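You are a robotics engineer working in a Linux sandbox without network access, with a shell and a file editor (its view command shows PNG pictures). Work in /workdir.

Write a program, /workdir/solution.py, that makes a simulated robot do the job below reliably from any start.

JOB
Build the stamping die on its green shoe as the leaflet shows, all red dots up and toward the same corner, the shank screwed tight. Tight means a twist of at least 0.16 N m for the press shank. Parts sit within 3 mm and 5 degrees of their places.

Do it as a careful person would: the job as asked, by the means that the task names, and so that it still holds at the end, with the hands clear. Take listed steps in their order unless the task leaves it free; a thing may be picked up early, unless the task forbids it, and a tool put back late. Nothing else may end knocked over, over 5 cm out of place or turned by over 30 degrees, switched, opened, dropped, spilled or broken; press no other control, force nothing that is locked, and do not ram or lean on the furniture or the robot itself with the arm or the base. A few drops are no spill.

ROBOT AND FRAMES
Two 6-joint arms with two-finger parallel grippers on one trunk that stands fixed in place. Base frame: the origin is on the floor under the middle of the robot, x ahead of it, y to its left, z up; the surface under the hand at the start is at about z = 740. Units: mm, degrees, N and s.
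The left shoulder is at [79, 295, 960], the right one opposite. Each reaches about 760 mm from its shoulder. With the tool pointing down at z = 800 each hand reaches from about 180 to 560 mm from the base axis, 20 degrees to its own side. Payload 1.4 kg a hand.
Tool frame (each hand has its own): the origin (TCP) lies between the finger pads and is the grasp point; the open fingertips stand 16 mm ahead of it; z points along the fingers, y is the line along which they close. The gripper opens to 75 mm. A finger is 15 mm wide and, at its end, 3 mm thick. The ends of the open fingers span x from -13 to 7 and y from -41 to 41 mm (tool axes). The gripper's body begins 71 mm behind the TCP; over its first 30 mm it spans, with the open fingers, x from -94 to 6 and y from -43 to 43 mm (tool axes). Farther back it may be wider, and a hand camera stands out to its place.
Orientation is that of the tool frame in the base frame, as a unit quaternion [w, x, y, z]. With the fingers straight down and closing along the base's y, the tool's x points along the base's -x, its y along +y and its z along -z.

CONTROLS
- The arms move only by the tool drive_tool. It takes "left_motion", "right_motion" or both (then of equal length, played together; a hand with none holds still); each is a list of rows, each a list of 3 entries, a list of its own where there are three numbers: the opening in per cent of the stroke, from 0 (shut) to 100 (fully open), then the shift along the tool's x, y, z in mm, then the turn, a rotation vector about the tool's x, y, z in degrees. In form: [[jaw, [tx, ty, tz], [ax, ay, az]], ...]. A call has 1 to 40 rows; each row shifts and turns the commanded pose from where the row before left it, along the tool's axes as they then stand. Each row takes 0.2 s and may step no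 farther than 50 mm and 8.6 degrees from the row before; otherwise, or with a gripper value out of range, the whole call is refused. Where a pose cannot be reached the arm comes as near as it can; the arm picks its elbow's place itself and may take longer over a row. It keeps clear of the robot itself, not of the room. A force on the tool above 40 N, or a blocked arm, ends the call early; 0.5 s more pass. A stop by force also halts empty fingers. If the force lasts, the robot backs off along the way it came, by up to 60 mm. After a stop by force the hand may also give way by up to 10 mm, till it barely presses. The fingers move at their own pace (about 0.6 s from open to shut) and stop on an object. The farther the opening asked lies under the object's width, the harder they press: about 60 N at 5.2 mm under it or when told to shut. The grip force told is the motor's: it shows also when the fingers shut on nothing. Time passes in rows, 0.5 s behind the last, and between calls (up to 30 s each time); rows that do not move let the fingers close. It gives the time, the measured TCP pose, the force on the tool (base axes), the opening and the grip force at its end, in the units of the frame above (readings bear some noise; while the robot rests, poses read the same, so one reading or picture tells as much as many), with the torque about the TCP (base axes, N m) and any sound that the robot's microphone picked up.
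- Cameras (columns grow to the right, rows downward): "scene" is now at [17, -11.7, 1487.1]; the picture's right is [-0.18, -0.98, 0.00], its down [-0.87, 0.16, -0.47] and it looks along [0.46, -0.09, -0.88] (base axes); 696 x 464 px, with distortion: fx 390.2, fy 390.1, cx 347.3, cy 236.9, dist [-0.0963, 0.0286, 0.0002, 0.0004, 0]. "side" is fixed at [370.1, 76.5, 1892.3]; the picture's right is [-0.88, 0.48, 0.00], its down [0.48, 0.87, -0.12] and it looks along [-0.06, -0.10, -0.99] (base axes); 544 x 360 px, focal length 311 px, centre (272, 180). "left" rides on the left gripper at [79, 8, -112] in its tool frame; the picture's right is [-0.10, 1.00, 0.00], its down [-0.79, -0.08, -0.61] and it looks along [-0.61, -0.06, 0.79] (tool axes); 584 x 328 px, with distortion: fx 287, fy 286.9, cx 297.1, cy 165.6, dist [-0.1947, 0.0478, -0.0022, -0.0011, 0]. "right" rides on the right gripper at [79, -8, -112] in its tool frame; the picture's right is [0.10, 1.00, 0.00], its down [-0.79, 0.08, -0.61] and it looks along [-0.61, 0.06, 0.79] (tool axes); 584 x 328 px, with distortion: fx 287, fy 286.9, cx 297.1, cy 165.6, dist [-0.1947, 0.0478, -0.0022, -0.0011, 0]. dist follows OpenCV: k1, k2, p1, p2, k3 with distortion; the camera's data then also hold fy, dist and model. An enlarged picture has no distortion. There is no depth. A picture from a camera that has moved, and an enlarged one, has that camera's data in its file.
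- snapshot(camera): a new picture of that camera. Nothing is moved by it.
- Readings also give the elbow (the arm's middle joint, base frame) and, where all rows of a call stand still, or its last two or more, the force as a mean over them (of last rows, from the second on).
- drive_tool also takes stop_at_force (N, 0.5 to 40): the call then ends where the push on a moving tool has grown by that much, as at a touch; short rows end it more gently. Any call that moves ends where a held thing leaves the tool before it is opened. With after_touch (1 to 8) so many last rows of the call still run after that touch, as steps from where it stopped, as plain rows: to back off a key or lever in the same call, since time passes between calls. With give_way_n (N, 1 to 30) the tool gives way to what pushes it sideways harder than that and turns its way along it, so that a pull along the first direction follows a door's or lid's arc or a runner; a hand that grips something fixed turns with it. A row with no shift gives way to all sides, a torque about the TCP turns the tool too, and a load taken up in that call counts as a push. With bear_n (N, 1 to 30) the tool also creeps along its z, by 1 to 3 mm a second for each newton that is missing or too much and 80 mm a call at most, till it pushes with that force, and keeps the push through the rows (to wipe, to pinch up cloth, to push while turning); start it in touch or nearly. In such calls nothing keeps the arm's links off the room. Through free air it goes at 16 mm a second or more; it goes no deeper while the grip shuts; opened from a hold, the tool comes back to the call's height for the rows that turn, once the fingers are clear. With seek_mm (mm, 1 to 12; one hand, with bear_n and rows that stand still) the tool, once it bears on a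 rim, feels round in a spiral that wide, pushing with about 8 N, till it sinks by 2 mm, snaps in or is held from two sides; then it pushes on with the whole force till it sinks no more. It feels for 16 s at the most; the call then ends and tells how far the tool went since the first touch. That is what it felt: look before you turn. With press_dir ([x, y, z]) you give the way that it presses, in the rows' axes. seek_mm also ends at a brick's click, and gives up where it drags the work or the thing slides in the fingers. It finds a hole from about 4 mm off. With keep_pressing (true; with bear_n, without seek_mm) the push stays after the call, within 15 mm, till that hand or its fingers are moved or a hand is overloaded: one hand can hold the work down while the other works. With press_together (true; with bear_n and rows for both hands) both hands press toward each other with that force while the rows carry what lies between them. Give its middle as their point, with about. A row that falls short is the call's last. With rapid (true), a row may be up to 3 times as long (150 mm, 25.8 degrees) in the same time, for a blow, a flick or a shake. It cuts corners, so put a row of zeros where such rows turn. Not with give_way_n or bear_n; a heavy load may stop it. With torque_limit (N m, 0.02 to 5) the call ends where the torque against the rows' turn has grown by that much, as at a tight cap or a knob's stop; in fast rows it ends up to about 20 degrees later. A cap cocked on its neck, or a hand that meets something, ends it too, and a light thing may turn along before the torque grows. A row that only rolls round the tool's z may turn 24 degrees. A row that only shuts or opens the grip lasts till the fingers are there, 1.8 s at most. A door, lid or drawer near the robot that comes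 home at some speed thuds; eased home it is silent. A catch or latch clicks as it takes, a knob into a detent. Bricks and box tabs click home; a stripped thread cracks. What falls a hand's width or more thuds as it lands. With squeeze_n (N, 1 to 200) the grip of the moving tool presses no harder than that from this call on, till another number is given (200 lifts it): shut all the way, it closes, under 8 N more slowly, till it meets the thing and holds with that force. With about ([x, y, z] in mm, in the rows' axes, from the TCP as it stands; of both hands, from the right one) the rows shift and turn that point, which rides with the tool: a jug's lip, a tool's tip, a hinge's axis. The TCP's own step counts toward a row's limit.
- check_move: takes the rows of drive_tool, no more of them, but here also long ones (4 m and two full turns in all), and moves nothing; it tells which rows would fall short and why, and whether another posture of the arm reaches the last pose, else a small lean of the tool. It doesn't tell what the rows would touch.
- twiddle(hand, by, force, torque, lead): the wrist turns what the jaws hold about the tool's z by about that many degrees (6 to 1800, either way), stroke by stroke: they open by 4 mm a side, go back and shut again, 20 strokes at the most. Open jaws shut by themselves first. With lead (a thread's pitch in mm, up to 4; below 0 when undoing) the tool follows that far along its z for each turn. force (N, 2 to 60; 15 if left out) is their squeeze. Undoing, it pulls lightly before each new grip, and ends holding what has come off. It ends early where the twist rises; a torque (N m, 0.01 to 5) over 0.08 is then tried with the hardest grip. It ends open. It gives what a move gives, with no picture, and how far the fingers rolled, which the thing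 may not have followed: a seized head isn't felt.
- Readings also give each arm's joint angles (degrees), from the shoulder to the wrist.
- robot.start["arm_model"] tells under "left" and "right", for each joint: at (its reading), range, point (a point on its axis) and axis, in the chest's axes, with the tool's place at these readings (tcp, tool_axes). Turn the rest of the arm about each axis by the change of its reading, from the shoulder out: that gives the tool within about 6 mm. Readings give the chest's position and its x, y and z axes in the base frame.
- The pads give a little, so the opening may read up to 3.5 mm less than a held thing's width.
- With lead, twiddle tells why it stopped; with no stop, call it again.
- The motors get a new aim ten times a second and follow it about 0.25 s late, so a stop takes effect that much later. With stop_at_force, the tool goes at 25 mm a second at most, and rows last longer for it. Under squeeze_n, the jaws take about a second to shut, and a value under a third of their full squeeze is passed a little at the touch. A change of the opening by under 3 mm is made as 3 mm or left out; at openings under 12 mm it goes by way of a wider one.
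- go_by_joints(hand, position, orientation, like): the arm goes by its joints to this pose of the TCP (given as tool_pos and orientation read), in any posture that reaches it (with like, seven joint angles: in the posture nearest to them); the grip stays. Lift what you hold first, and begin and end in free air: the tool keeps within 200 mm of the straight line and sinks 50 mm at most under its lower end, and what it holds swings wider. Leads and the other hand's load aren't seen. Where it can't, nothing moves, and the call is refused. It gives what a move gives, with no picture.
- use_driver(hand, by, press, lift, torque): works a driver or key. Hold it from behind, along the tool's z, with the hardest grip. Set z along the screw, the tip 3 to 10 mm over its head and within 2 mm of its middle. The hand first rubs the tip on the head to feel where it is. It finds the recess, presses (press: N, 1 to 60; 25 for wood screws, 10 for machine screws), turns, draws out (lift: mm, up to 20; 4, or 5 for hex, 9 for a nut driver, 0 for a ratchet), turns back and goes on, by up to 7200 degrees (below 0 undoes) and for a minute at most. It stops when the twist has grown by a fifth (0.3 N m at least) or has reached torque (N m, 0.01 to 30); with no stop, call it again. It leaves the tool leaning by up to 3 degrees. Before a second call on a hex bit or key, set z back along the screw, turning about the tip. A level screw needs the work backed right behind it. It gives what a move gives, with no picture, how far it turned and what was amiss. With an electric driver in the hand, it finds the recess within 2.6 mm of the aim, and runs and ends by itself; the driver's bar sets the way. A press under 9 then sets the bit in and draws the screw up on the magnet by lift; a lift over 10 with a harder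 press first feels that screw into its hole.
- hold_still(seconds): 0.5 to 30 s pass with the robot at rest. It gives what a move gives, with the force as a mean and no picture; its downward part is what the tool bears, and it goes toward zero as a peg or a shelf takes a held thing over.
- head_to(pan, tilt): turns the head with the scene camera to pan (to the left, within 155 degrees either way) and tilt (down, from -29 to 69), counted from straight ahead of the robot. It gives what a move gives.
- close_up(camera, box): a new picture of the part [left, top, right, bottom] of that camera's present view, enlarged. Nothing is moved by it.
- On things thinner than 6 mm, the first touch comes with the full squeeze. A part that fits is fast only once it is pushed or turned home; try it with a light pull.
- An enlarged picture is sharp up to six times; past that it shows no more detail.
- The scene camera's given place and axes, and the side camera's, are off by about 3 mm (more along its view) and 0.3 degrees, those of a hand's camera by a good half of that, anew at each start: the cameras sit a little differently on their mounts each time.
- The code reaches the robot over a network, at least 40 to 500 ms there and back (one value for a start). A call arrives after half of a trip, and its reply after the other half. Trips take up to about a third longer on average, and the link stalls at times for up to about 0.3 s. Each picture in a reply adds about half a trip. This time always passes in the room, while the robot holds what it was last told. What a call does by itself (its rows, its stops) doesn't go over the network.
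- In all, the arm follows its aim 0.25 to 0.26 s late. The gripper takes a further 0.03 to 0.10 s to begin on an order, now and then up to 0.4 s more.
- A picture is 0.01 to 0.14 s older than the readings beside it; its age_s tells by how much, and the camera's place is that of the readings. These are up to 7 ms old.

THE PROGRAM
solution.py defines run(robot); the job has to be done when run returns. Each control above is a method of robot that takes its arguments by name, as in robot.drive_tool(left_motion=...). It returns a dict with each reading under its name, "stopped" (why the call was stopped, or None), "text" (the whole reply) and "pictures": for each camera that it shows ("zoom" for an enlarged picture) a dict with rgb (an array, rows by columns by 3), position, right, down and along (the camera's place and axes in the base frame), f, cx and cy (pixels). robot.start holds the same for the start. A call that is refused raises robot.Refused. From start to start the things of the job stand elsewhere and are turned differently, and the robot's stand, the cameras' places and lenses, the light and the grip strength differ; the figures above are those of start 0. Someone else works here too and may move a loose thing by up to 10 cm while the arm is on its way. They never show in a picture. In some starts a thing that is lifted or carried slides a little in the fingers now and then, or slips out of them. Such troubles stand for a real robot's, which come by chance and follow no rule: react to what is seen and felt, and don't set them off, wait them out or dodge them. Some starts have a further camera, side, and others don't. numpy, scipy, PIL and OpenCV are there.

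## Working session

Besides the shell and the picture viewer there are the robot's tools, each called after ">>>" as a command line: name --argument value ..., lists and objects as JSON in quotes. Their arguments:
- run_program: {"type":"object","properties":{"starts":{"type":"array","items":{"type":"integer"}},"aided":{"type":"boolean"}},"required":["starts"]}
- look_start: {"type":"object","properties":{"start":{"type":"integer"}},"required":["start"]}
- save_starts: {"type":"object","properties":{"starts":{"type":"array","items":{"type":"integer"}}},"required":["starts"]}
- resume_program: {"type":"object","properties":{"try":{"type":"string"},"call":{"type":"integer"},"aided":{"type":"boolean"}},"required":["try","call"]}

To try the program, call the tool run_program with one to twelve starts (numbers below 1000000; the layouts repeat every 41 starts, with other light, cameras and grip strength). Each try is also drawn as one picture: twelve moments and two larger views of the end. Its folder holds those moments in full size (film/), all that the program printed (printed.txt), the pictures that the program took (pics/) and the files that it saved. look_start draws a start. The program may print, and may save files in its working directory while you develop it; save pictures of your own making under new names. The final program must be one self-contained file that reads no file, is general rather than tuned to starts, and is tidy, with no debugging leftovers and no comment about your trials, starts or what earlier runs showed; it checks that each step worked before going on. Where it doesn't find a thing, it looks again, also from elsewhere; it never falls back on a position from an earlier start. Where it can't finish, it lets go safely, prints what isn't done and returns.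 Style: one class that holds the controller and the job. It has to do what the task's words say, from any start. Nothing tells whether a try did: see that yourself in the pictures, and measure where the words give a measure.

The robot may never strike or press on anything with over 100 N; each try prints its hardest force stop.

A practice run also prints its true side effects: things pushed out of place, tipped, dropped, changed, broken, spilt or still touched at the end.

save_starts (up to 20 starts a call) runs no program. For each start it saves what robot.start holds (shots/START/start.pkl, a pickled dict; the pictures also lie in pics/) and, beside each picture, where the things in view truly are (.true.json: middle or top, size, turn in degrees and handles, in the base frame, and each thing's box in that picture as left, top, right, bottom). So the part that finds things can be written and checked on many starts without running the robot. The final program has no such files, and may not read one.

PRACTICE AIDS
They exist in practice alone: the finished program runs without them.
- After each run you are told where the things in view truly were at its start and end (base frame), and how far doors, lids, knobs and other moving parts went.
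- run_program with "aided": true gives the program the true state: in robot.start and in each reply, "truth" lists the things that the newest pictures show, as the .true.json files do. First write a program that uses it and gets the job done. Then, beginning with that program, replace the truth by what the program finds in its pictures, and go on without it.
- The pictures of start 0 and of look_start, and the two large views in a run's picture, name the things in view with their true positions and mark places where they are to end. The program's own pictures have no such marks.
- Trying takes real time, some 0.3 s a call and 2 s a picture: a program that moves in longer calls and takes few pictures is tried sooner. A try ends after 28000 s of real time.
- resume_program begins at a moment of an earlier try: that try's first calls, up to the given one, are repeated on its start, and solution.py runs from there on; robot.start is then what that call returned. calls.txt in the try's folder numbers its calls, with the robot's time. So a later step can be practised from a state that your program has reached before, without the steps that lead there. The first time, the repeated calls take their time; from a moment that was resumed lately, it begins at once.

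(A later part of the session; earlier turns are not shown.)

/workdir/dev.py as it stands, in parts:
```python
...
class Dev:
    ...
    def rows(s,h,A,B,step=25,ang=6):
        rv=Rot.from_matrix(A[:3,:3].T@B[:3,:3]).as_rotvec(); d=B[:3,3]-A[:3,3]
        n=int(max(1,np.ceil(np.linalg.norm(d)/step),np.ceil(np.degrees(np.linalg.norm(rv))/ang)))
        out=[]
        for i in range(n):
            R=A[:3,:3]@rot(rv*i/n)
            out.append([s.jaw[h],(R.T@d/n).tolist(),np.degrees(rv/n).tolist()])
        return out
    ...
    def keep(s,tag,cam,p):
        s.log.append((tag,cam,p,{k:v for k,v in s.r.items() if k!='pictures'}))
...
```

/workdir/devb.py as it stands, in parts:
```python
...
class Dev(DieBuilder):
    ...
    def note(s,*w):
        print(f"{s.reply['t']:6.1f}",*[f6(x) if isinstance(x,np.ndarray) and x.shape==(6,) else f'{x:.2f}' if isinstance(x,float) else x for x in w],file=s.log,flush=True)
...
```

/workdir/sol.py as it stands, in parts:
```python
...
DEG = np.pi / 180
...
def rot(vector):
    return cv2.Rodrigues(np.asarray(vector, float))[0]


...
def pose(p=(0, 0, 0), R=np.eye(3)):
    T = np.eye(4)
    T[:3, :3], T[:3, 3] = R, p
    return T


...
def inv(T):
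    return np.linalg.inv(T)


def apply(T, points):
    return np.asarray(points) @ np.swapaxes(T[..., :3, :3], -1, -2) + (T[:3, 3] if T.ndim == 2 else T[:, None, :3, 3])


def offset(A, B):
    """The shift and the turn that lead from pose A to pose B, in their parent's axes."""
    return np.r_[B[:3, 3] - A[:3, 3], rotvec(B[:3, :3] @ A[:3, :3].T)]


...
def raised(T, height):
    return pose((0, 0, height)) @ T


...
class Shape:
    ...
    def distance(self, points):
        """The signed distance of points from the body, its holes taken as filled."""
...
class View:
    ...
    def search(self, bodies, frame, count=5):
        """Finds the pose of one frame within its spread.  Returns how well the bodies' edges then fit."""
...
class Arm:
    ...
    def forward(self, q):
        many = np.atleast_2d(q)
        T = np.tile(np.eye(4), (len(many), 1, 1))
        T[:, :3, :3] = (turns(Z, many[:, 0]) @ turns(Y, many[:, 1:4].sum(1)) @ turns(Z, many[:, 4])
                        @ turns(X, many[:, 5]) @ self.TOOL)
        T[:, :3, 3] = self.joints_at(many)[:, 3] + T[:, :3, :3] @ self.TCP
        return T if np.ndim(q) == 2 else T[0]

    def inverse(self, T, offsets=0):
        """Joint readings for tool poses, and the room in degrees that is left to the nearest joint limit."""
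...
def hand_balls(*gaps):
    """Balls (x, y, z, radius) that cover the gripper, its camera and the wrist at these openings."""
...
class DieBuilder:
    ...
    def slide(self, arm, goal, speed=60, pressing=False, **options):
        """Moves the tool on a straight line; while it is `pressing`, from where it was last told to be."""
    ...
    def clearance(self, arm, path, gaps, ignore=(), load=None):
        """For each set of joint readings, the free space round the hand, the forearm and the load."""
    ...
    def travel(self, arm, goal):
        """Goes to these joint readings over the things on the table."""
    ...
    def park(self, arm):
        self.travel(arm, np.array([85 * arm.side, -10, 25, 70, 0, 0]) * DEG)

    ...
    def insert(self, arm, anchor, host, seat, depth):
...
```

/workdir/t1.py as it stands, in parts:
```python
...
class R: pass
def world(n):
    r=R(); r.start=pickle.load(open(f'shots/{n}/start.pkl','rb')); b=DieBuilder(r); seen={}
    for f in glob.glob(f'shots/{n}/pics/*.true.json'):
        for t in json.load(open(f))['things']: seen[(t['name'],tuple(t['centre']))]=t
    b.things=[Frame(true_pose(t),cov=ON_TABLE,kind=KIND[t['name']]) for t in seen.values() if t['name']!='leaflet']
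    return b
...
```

```bash
cd /workdir && cat runs/009_start7/log.txt | cut -c1-1000; grep -v "text\|left_tool" runs/009_start49/log.txt | cut -c1-200
```

```text
   2.1    . r 6 miss [-0.10 0.20 -0.90 | -0.00 0.34 -0.11] F [-1.9, -0.4, -0.4] gap 75.10 0.10 
   5.6 zero 
 [[0.  0.1 0.1 0.1]
 [0.  0.  0.  0. ]
 [0.1 0.1 0.1 0.1]]
  15.8 x 
 [[ 1.   1.1  1.2  1.9  2.   3.3  3.3  2.4  1.9  1.9  1.1  0. ]
 [-0.5  0.1  0.1  0.2  0.2  0.5  0.5  0.5  0.7  0.7  0.6  0.5]
 [ 0.4  0.8  0.8  0.6  0.5  0.6  0.6  0.1  0.7  0.7  1.   0.6]]
  26.0 y 
 [[-0.8 -0.9 -0.9 -0.7 -0.7 -0.3 -0.2 -0.9 -1.  -1.  -0.8 -0.2]
 [ 0.6  0.6  0.6  1.5  1.5  2.4  2.4  1.8  1.7  1.4  0.6  0.1]
 [ 1.   1.   1.1  1.2  1.2  1.7  1.7  0.6  0.5  0.3  0.5  0.4]]
  36.3 z 
 [[ 0.2 -0.3  0.7  0.4  0.   1.3  1.4  0.  -0.3 -0.5  0.   0.2]
 [ 0.3  0.3  0.8  0.6  0.1  0.6  0.6  0.6  0.5  0.6  0.9  0.1]
 [ 1.1  0.8  1.9  1.6  1.9  2.9  3.   2.6  2.3  2.2  1.8  1.4]]
  47.9 x settle 
 [[-0.3  1.1  1.1  2.1  2.1  2.1  2.1  0.6]
 [ 0.6  0.8  0.8  1.1  1.1  1.1  0.7  0.6]
 [ 1.1  0.4  0.4  0.9  0.9  0.9  1.  -0.2]]
  62.7 x updown 
 [[-0.2  0.6  1.5  1.9  1.8  0.5  0.2  0.2]
 [-0.4  0.   0.2 -0.2  0.3 -0.1  0.3  0.7]
 [ 0.2  1.   1.5  1.8  1.2  0.8  1.3  1.2]]
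  77.5 y updown 
 [[-0.1  0.7  0.5  0.2 -0.5 -0.5 -0.9 -1.2]
 [ 0.7  1.1  1.5  2.4  1.9  1.4  1.   0.8]
 [ 1.1  1.8  1.1  1.4  1.3  1.8  0.9  1. ]]
  95.4 x dither 
 [[ 1.   1.8 -0.3  1.6  1.   0.7  0.  -0.5]
 [ 0.   0.1 -0.1  0.1  1.2  0.4  0.6  0.4]
 [ 0.2  0.7 -0.8  0.5 -0.1 -0.2  0.4  0.5]]
 113.4 y dither 
 [[-0.2 -0.3 -0.6 -0.3 -0.3  0.4  0.2 -0.4]
 [ 1.1  1.1  1.1  2.6  1.6  1.   0.7  0.3]
 [ 0.4  1.   1.   0.2  0.2  0.9  1.1  0. ]]
 113.4 {'stopped': None, 'text': 'every row is in reach', 'every row is in reach': ''}
 113.4 {'stopped': None, 'text': 'every row is in reach', 'every row is in reach': ''}
 115.6    . r 6 miss [0.70 -0.36 1.70 | -0.00 0.00 0.23] F [-0.6, 0.8, 0.9] gap 0.00 40.40 
 118.5 t: 118.5 ; left_tool_pos: [264.8, 64.6, 1016.5] ; left_orientation: [-0.002, 0.002, 1.0, -0.003] ; left_wrist_force: [-0.3, 0.0, 1.1] ; left_wrist_torque: [-0.03, 0.0, -0.01] ; left_finger_gap: 75.1 ; left_gripper_force: 0.0 ; left_joint angles: [43.3, 16.2, 0.0, 77.6, 86.1, 89.7, 43.1] ; left_elbow: [128.0, 235.8, 1212.9] ; right_tool_pos: [395.4, -248.7, 779.3] ; right_orientation: [-0.002, -0.002, 1.0, 0.0] ; right_wrist_force: [-0.4, -0.4, 0.3] ; right_wrist_torque: [0.0, 0.04, 0.0] ; right_finger_gap: 0.0 ; right_gripper_force: 40.2 ; right_joint angles: [7.7, 37.5, 0.0, 102.7, 40.0, 90.0, 7.5] ; right_elbow: [239.0, -275.9, 1169.1] ; right joints allow a turn about the tool's z of: [110.0, -130.0] ; chest position: [0.0, 0.1, 960.0] ; chest axes: [[1.0, 0.0, 0.0], [0.0, 1.0, 0.0], [0.0, 0.0, 1.0]] ; head pan, tilt: [-12.6, 63.2] ; stopped in row 11 (right hand): the force on the to
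 138.6 
 [[ 0.2  0.1  0.1  0.3  0.3  0.2  0.2  0.1  0.2  0.1  0.3  0.2  0.2  0.2  0.   0.1]
 [ 0.   0.   0.   0.4  0.1  0.5  0.4  0.2  0.1  0.6  0.5  0.8  0.3  0.9  0.6  0. ]
 [-0.2 -0.2 -0.2 -0.6 -0.9 -1.1 -1.6 -1.9 -1.5 -1.4 -1.  -0.6 -0.4 -0.1  0.4  2.5]
 [ 1.   0.3  1.1  1.4 -0.1  1.   1.4  0.1  2.4  2.   1.4  1.6 -1.6  0.8  1.3 -0.4]
 [-0.2  0.4  0.9  0.5 -0.7  0.   0.1 -0.6  0.   0.1  0.2  0.6 -0.2 -0.3 -0.1  1. ]
 [ 3.1  2.4  1.9  4.2  7.3  9.1 12.4 15.5 12.9 11.6  8.7  4.2 -0.2  0.7 -0.8  0.4]]
   2.3    . r 8 miss [-0.20 0.40 -0.40 | -0.00 0.00 -0.11] F [-0.7, 0.2, 0.3] gap 75.00 0.10 
   5.5 zero 
 [[0.  0.  0.  0. ]
 [0.1 0.1 0.1 0.1]
 [0.1 0.1 0.1 0.1]]
  15.0 x 
 [[0.6 0.7 2.  2.1 2.4 3.7 3.7 2.1 2.1 2.1 0.5 0.5]
 [0.  0.  0.  0.1 0.3 0.4 0.4 0.  0.  0.  0.4 0.3]
 [0.3 0.3 0.7 0.9 1.2 1.3 1.3 0.5 0.3 0.3 0.2 0.7]]
  24.5 y 
 [[ 0.5  0.6  0.6  0.5  0.5  0.5 -0.7 -0.1  0.1  0.1  0.1  0.2]
 [ 0.3  1.2  1.2  1.7  1.7  1.7  1.5  1.1  1.2  1.1  0.2  0.2]
 [ 0.7  0.5  0.5  0.5  0.5  0.5  0.4  0.8  0.9  0.9  0.6  0.7]]
  34.0 z 
 [[ 0.2  0.2  0.2  0.3  0.4  0.7  0.7  0.8  0.8  1.  -0.4  0.3]
 [ 0.2  0.2  0.3  0.3  0.4  0.4  0.4  0.4  0.5  0.5  0.  -0.1]
 [ 0.7  0.7  1.3  1.7  1.7  2.2  2.2  2.2  2.1  1.8  0.8  0.3]]
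  45.1 x settle 
 [[ 0.3  1.2  1.2  2.4  2.4  2.4  1.9  0. ]
 [-0.1 -0.1 -0.1  0.1  0.1  0.1  0.4  0. ]
 [ 0.3  0.7  0.7  0.8  0.9  0.9  0.3 -0.3]]
  59.5 x updown 
 [[ 1.3  1.3  1.5  2.1  1.6  0.9  0.7  0.4]
 [ 0.  -0.3  0.  -0.1  0.  -0.2 -0.4 -0.4]
 [ 0.7  0.9  1.4  2.   0.7  1.2  1.6  1. ]]
  73.8 y updown 
 [[ 0.3  0.5  1.  -0.3  0.3  0.7  0.4  0.6]
 [ 0.8  0.8  1.1  0.9  0.8  0.5  0.4 -0.2]
 [ 2.   1.7  1.4  0.4  1.4  0.8  1.6  1. ]]
  91.4 x dither 
 [[1.  1.2 1.3 2.6 2.2 1.5 0.5 0.5]
 [0.4 0.4 0.3 0.3 0.2 0.2 0.  0.1]
 [0.5 0.7 0.7 0.6 0.9 1.3 0.3 1.1]]
 108.9 y dither 
 [[ 0.1 -0.2  0.5  1.   1.1  0.5 -0.3  0.6]
 [ 0.2  1.   1.4  2.2  1.2  1.   0.4  0.3]
 [ 0.1 -0.4  0.2  1.   1.   0.6  0.   1.2]]
 111.9    . r 11 miss [0.29 0.39 -1.00 | 0.11 0.23 0.34] F [1.0, 0.3, -0.5] gap 0.00 38.90 
 133.7 
 [[ 0.   0.   0.1 -0.3 -0.2 -0.2 -0.2 -0.4 -0.3 -0.3 -0.1 -0.1 -0.3 -0.3  0.6 -0.9]
 [ 0.   0.  -0.2  0.1 -0.1  0.2  0.  -0.2 -0.3 -0.3 -0.1 -0.1 -0.4  0.4  0.8  0.4]
 [-0.1 -0.1 -0.3 -0.6 -0.9 -1.5 -1.9 -1.9 -1.8 -1.4 -1.2 -0.9 -0.5  0.2  1.9  1.2]
 [ 1.9  1.6  2.6  2.2  1.6  1.6  2.7  3.6  2.6  1.8 -1.  -1.2 -2.7 -2.3 -1.   1.7]
 [ 0.4  1.2  1.4 -0.2  0.9  0.5  0.6  1.5  0.2  0.7 -0.2 -0.7 -0.8 -0.4  0.2  0.1]
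 [ 1.7  1.6  4.3  5.8  5.1  8.3 11.5 11.6 10.   7.9  5.5  4.1  2.3  1.   0.2  0.3]]
```

```bash
cd /workdir
cat > solution.py <<'E'
import sys
sys.path.insert(0,'/workdir')
from devb import *
def run(robot):
    b=Dev(robot)
    try: go(b)
    except Exception: b.note(traceback.format_exc()); print('EXC')
def go(b):
    a=b.right; R=b.robot
    D=rot(Y*np.pi); b.park(b.left)
    b.travel(a,a.inverse(pose((300,-150,930),D))[0])
    def check(*Ts):
        A=a.forward(a.q); rows=[]
        for T in Ts:
            s=offset(np.eye(4),inv(A)@T); rows.append([100,list(s[:3]),list(s[3:]/DEG)]); A=T
        return R.check_move(right_motion=rows)['text']
    rng=np.random.default_rng(0); out=[]
    while len(out)<260:
        T=pose((rng.uniform(170,270),rng.uniform(-650,100),rng.uniform(750,800)),rot(Z*rng.uniform(-np.pi,np.pi))@D@rot(Y*rng.uniform(-40,40)*DEG))
        q,room=a.inverse(T)
        if room<3: continue
        c=b.clearance(a,q[None],(75,))[0]
        H=raised(T,170)
        if c<-8 or a.inverse(H)[1]<0: continue
        t=check(H,T); out.append((T,q,c,t))
    pickle.dump(out,open('keep.pkl','wb'))
    T=pose((218,-76,800),rot(Z*93*DEG)@D)
    if a.inverse(T)[1]<0: T=pose((218,-76,800),rot(Z*-87*DEG)@D)
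    b.travel(a,a.inverse(raised(T,130))[0]); b.note(check(T)); b.slide(a,T); b.note(b.reply['text'])
    cv2.imwrite('scene.png',R.snapshot(camera='scene')['pictures']['scene']['rgb'][...,::-1])
E
```

```text
(no output)
```

>>> run_program --starts '[7]'

```text
start 7: the program ran to its end; ended at 54 s after 266 calls; force stops 0; side effects: none; picture: runs/010_start7/film.png
truly, at the start (base frame, mm): die shoe middle [353.0, -205.0, 756.0], turned -87.0 degrees; die insert middle [246.0, -172.0, 750.0], turned 166.0 degrees; guide pillar middle [495.0, -390.0, 802.0], turned -92.0 degrees; strip guide middle [450.0, -130.0, 747.0], turned -64.0 degrees; die spring middle [340.0, -643.0, 756.0], turned -123.0 degrees; guide pillar middle [494.0, -440.0, 802.0], turned -92.0 degrees; strip guide middle [218.0, -76.0, 747.0], turned -177.0 degrees; die spring middle [380.0, -329.0, 756.0], turned -9.0 degrees; stripper plate middle [247.0, 102.0, 744.0], turned 101.0 degrees; punch plate middle [361.0, 111.0, 746.0], turned -89.0 degrees; round punch middle [492.0, -490.0, 775.0], turned -92.0 degrees; square punch middle [502.0, -239.0, 769.0], turned -53.0 degrees; top plate middle [472.0, 17.0, 749.0], turned -105.0 degrees; press shank middle [317.0, -352.0, 753.0], turned -84.0 degrees; tool block middle [493.0, -465.0, 755.0], turned -92.0 degrees; shank rest middle [330.0, -540.0, 745.0], turned -90.0 degrees
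truly, at the end (base frame, mm): die shoe middle [353.0, -205.0, 756.0], turned -87.0 degrees; die insert middle [246.0, -172.0, 750.0], turned 166.0 degrees; guide pillar middle [495.0, -390.0, 802.0], turned -92.0 degrees; strip guide middle [450.0, -130.0, 747.0], turned -64.0 degrees; die spring middle [340.0, -643.0, 756.0], turned -123.0 degrees; guide pillar middle [494.0, -440.0, 802.0], turned -92.0 degrees; strip guide middle [218.0, -76.0, 747.0], turned -177.0 degrees; die spring middle [380.0, -329.0, 756.0], turned -9.0 degrees; stripper plate middle [247.0, 102.0, 744.0], turned 101.0 degrees; punch plate middle [361.0, 111.0, 746.0], turned -89.0 degrees; round punch middle [492.0, -490.0, 775.0], turned -92.0 degrees; square punch middle [502.0, -239.0, 769.0], turned -53.0 degrees; top plate middle [472.0, 17.0, 749.0], turned -105.0 degrees; press shank middle [317.0, -352.0, 753.0], turned -84.0 degrees
```

```bash
cd /workdir && tail -n +3 runs/010_start7/log.txt | grep -v "^left" | cut -c1-400; python3 - <<'E'
import pickle,re,collections,numpy as np
K=pickle.load(open('/workdir/runs/010_start7/keep.pkl','rb'))
print(collections.Counter(re.sub(r'[-\d.]+','#',t) for *_,t in K).most_common(6))
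c=np.array([k[2] for k in K]); ok=np.array([k[3].startswith('every') for k in K])
for lo,hi in zip([-8,-4,0,4,8,12,16,20,30],[-4,0,4,8,12,16,20,30,41]): m=(c>=lo)&(c<hi); print(lo,hi,m.sum(),ok[m].sum())
E
```

```text
  51.0    . r 17 miss [2.00 -0.90 -1.00 | -0.41 0.23 -0.57] F [1.0, 0.6, 0.2] gap 75.10 0.10 
  51.0 right hand would fall short: row 1 (row 1: the arm would meet the robot's body; short by 31.0 mm and 0.0 degrees; no clear posture reaches the last pose from here; it does with the tool turned by [-1.0, 15.0, 0.0] degrees about the base axes)
  54.1    . r 14 miss [-0.00 -0.70 31.60 | -0.00 0.00 0.24] F [0.6, -1.2, -0.7] gap 75.10 0.00 
  54.1 t: 54.1
right_tool_pos: [218.0, -76.7, 831.6]
right_orientation: [0.0, 0.727, -0.687, 0.0]
right_wrist_force: [0.6, -1.2, -0.7]
right_wrist_torque: [-0.01, -0.02, 0.05]
right_finger_gap: 75.1
right_gripper_force: 0.0
right_joint angles: [59.8, 17.5, 0.0, 120.0, 42.5, 90.0, -33.4]
right_elbow: [109.9, -214.0, 1212.0]
right hand out of reach, approached as far as the arm can: row 11 (row 11: the arm would meet the robot's body; short by 12.0 mm and 0.0 degrees)
right joints allow a turn about the tool's z of: [160.0, 0.0]
chest position: [0.0, 0.1, 960.0]
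chest axes: [[1.0, 0.0, 0.0], [0.0, 1.0, 0.0], [0.0, 0.0, 1.0]]
head pan, tilt: [-12.6, 63.2]
[('every row is in reach', 199), ("right hand would fall short: row # (row #: the arm would meet the robot's body; short by # mm and # degrees; no clear posture reaches the last pose from here; it does with the tool turned by [#, #, #] degrees about the base axes)", 53), ("right hand would fall short: row # (row #: the arm would meet the robot's body; short by # mm and # degrees; no clear posture reaches the last pose from here)", 5), ("right hand would fall short: row # (row #: the arm would meet the robot's body; short by # mm and # degrees; another posture of the arm reaches the last pose)", 3)]
-8 -4 38 13
-4 0 29 21
0 4 22 14
4 8 19 11
8 12 28 24
12 16 22 18
16 20 17 16
20 30 39 36
30 41 46 46
```

View /workdir/runs/010_start7/scene.png

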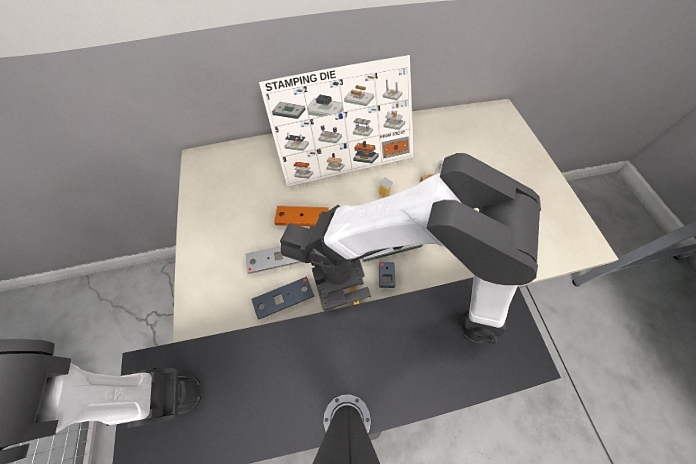

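```bash
cd /workdir && cat > t2.py <<'E'
from t1 import *
import re
K=pickle.load(open('/workdir/runs/010_start7/keep.pkl','rb'))
b=world(7); b.things=[]; a=b.right
ok=np.array([k[3].startswith('every') for k in K]); Q=np.array([k[1] for k in K]); T=np.array([k[0] for k in K])
B=hand_balls(75)
short=[float(re.search(r'short by ([\d.]+)',k[3]).group(1)) if not o else 0 for k,o in zip(K,ok)]
for i in np.flatnonzero(~ok)[:61]:
    Ti=raised(T[i],short[i]); P=apply(Ti,B[:,:3]); d=b.mount.shape.distance(P)-B[:,3]; j=d.argmin()
    print(T[i][:3,3].round(),short[i],'d %.0f'%d[j],B[j].round(),P[j].round(),re.search(r'row \d',K[i][3]).group())
E
python3 t2.py
```

```text
[ 234. -448.  752.] 98.0 d -23 [-75. -58. -67.   8.] [ 132. -400.  879.] row 2
[221.  47. 753.] 45.0 d -1 [-88.  58. -67.   8.] [154.  44. 903.] row 2
[ 187. -353.  796.] 54.0 d 8 [  7.  56. -40.   3.] [ 163. -303.  890.] row 2
[ 187. -356.  788.] 102.0 d 11 [  7. -44.  -9.   2.] [ 165. -395.  899.] row 2
[ 215. -354.  762.] 75.0 d -2 [-24.  58. -67.   8.] [ 157. -317.  898.] row 2
[ 252. -357.  773.] 57.0 d -5 [-88.  58. -67.   8.] [ 155. -291.  873.] row 2
[ 222. -303.  764.] 77.0 d -9 [-88. -58. -67.   8.] [ 151. -397.  882.] row 2
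[ 206. -217.  776.] 46.0 d 5 [  7. -60. -52.   3.] [ 160. -256.  875.] row 2
[ 185. -439.  787.] 87.0 d 3 [ 7. 40. 16.  0.] [ 155. -408.  864.] row 2
[ 215. -345.  765.] 83.0 d -7 [-52. -60. -52.   3.] [ 148. -399.  888.] row 2
[ 243. -255.  773.] 65.0 d 8 [-88. -58. -67.   8.] [ 168. -350.  870.] row 2
[ 207. -364.  762.] 90.0 d -5 [  7. -56. -40.   3.] [ 150. -368.  891.] row 2
[ 228. -332.  763.] 79.0 d -15 [-88.  45. -67.   8.] [ 143. -263.  890.] row 2
[ 227. -384.  773.] 52.0 d -8 [ -8.  45. -88.  18.] [ 162. -375.  899.] row 2
[194. -47. 792.] 83.0 d 6 [  7. -40.  16.   0.] [158. -69. 864.] row 2
[ 171. -528.  765.] 71.0 d 0 [-75.  58. -67.   8.] [ 157. -421.  879.] row 2
[ 243. -228.  754.] 55.0 d -10 [-88.  58. -67.   8.] [ 150. -192.  885.] row 2
[263. -50. 770.] 32.0 d 5 [-88.  58. -67.   8.] [165. -21. 874.] row 2
[ 217. -234.  769.] 70.0 d -4 [-88.  58. -67.   8.] [ 156. -133.  881.] row 2
[ 173. -550.  792.] 85.0 d 7 [-88.  58. -67.   8.] [ 163. -426.  874.] row 2
[ 176. -241.  761.] 117.0 d -20 [ 7. 42.  4.  1.] [ 133. -236.  878.] row 2
[ 179. -421.  782.] 94.0 d -0 [  7. -38.  16.   0.] [ 140. -415.  863.] row 2
[ 237. -118.  760.] 39.0 d -11 [-88.  58. -67.   8.] [ 149. -140.  885.] row 2
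[ 175. -483.  754.] 70.0 d -3 [  2. -58. -67.   8.] [ 149. -420.  881.] row 2
[ 207. -471.  750.] 124.0 d 5 [-22. -60. -52.   3.] [ 146. -423.  900.] row 2
[249.  74. 752.] 36.0 d 8 [-88.  58. -67.   8.] [168. 117. 873.] row 2
[261. -40. 754.] 94.0 d -14 [-80.  45. -88.  18.] [156.  12. 897.] row 2
[ 260. -165.  770.] 63.0 d -18 [-88.  58. -67.   8.] [ 142. -168.  875.] row 2
[ 227. -345.  755.] 120.0 d -14 [-62. -58. -67.   8.] [ 141. -409.  888.] row 2
[ 236. -493.  770.] 15.0 d 1 [  86.    0. -121.   27.] [ 180. -384.  869.] row 2
[ 221. -161.  767.] 97.0 d 2 [-88. -58. -67.   8.] [ 162. -271.  873.] row 2
[ 215. -175.  750.] 123.0 d -11 [-88.  58. -67.   8.] [149. -70. 874.] row 2
[ 181. -520.  771.] 16.0 d 6 [  86.    0. -121.   27.] [ 185. -395.  867.] row 2
[ 254. -429.  779.] 32.0 d -6 [  86.    0. -121.   27.] [ 173. -320.  870.] row 2
[198. -38. 766.] 110.0 d 4 [  7. -40.  16.   0.] [156. -49. 866.] row 2
[ 212. -378.  797.] 8.0 d 8 [  7.  60. -52.   3.] [ 163. -342.  857.] row 2
[ 265. -349.  784.] 68.0 d 1 [-88. -58. -67.   8.] [ 161. -415.  873.] row 2
[ 263. -334.  756.] 5.0 d -6 [  86.    0. -121.   27.] [ 173. -284.  868.] row 2
[ 220. -463.  766.] 80.0 d 6 [-24. -58. -67.   8.] [ 156. -427.  901.] row 2
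[ 205. -512.  752.] 71.0 d -40 [  86.    0. -121.   27.] [ 139. -389.  873.] row 2
[223.  68. 790.] 25.0 d 4 [  2.  58. -67.   8.] [164.  49. 879.] row 2
[ 206. -486.  786.] 16.0 d 14 [  2. -58. -67.   8.] [ 167. -432.  861.] row 2
[ 212. -441.  776.] 84.0 d 4 [-18. -56. -40.   3.] [ 151. -422.  891.] row 2
[ 218. -313.  772.] 75.0 d -12 [-88. -58. -67.   8.] [ 148. -409.  886.] row 2
[ 212. -428.  782.] 57.0 d -2 [ -7.  60. -52.   3.] [ 153. -416.  891.] row 2
[258.  50. 782.] 10.0 d 4 [-88.  58. -67.   8.] [164.  54. 874.] row 2
[ 201. -151.  768.] 106.0 d 4 [  7. -47. -18.   3.] [ 159. -172.  893.] row 2
[ 179. -519.  788.] 43.0 d 10 [-49.  58. -67.   8.] [ 165. -428.  873.] row 2
[ 217. -116.  759.] 77.0 d -25 [  86.    0. -121.   27.] [ 140. -226.  899.] row 2
[227. -29. 751.] 64.0 d 4 [  2.  58. -67.   8.] [164. -45. 876.] row 2
[ 252. -235.  752.] 31.0 d -4 [  86.    0. -121.   27.] [ 175. -145.  872.] row 2
[ 189. -238.  761.] 117.0 d -2 [ 7. 40. 16.  0.] [ 150. -219.  869.] row 2
[ 206. -469.  788.] 31.0 d 10 [  2.  58. -67.   8.] [ 163. -429.  885.] row 2
[ 227. -314.  767.] 72.0 d -8 [-88. -58. -67.   8.] [ 152. -405.  879.] row 2
[257. -15. 790.] 9.0 d -0 [-88.  58. -67.   8.] [160. -28. 875.] row 2
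[ 262. -111.  768.] 66.0 d -50 [  86.    0. -121.   27.] [ 119. -115.  873.] row 2
[ 215. -108.  752.] 83.0 d -5 [  2.  58. -67.   8.] [ 154. -113.  899.] row 2
[213.  71. 752.] 24.0 d 3 [-88.  58. -67.   8.] [163.  23. 880.] row 2
[ 176. -482.  780.] 32.0 d 14 [  7. -60. -52.   3.] [ 133. -432.  858.] row 2
[ 205. -244.  765.] 101.0 d 0 [  7. -51. -28.   3.] [ 155. -255.  895.] row 2
[ 224. -250.  759.] 60.0 d -6 [-88.  58. -67.   8.] [ 154. -182.  897.] row 2
```

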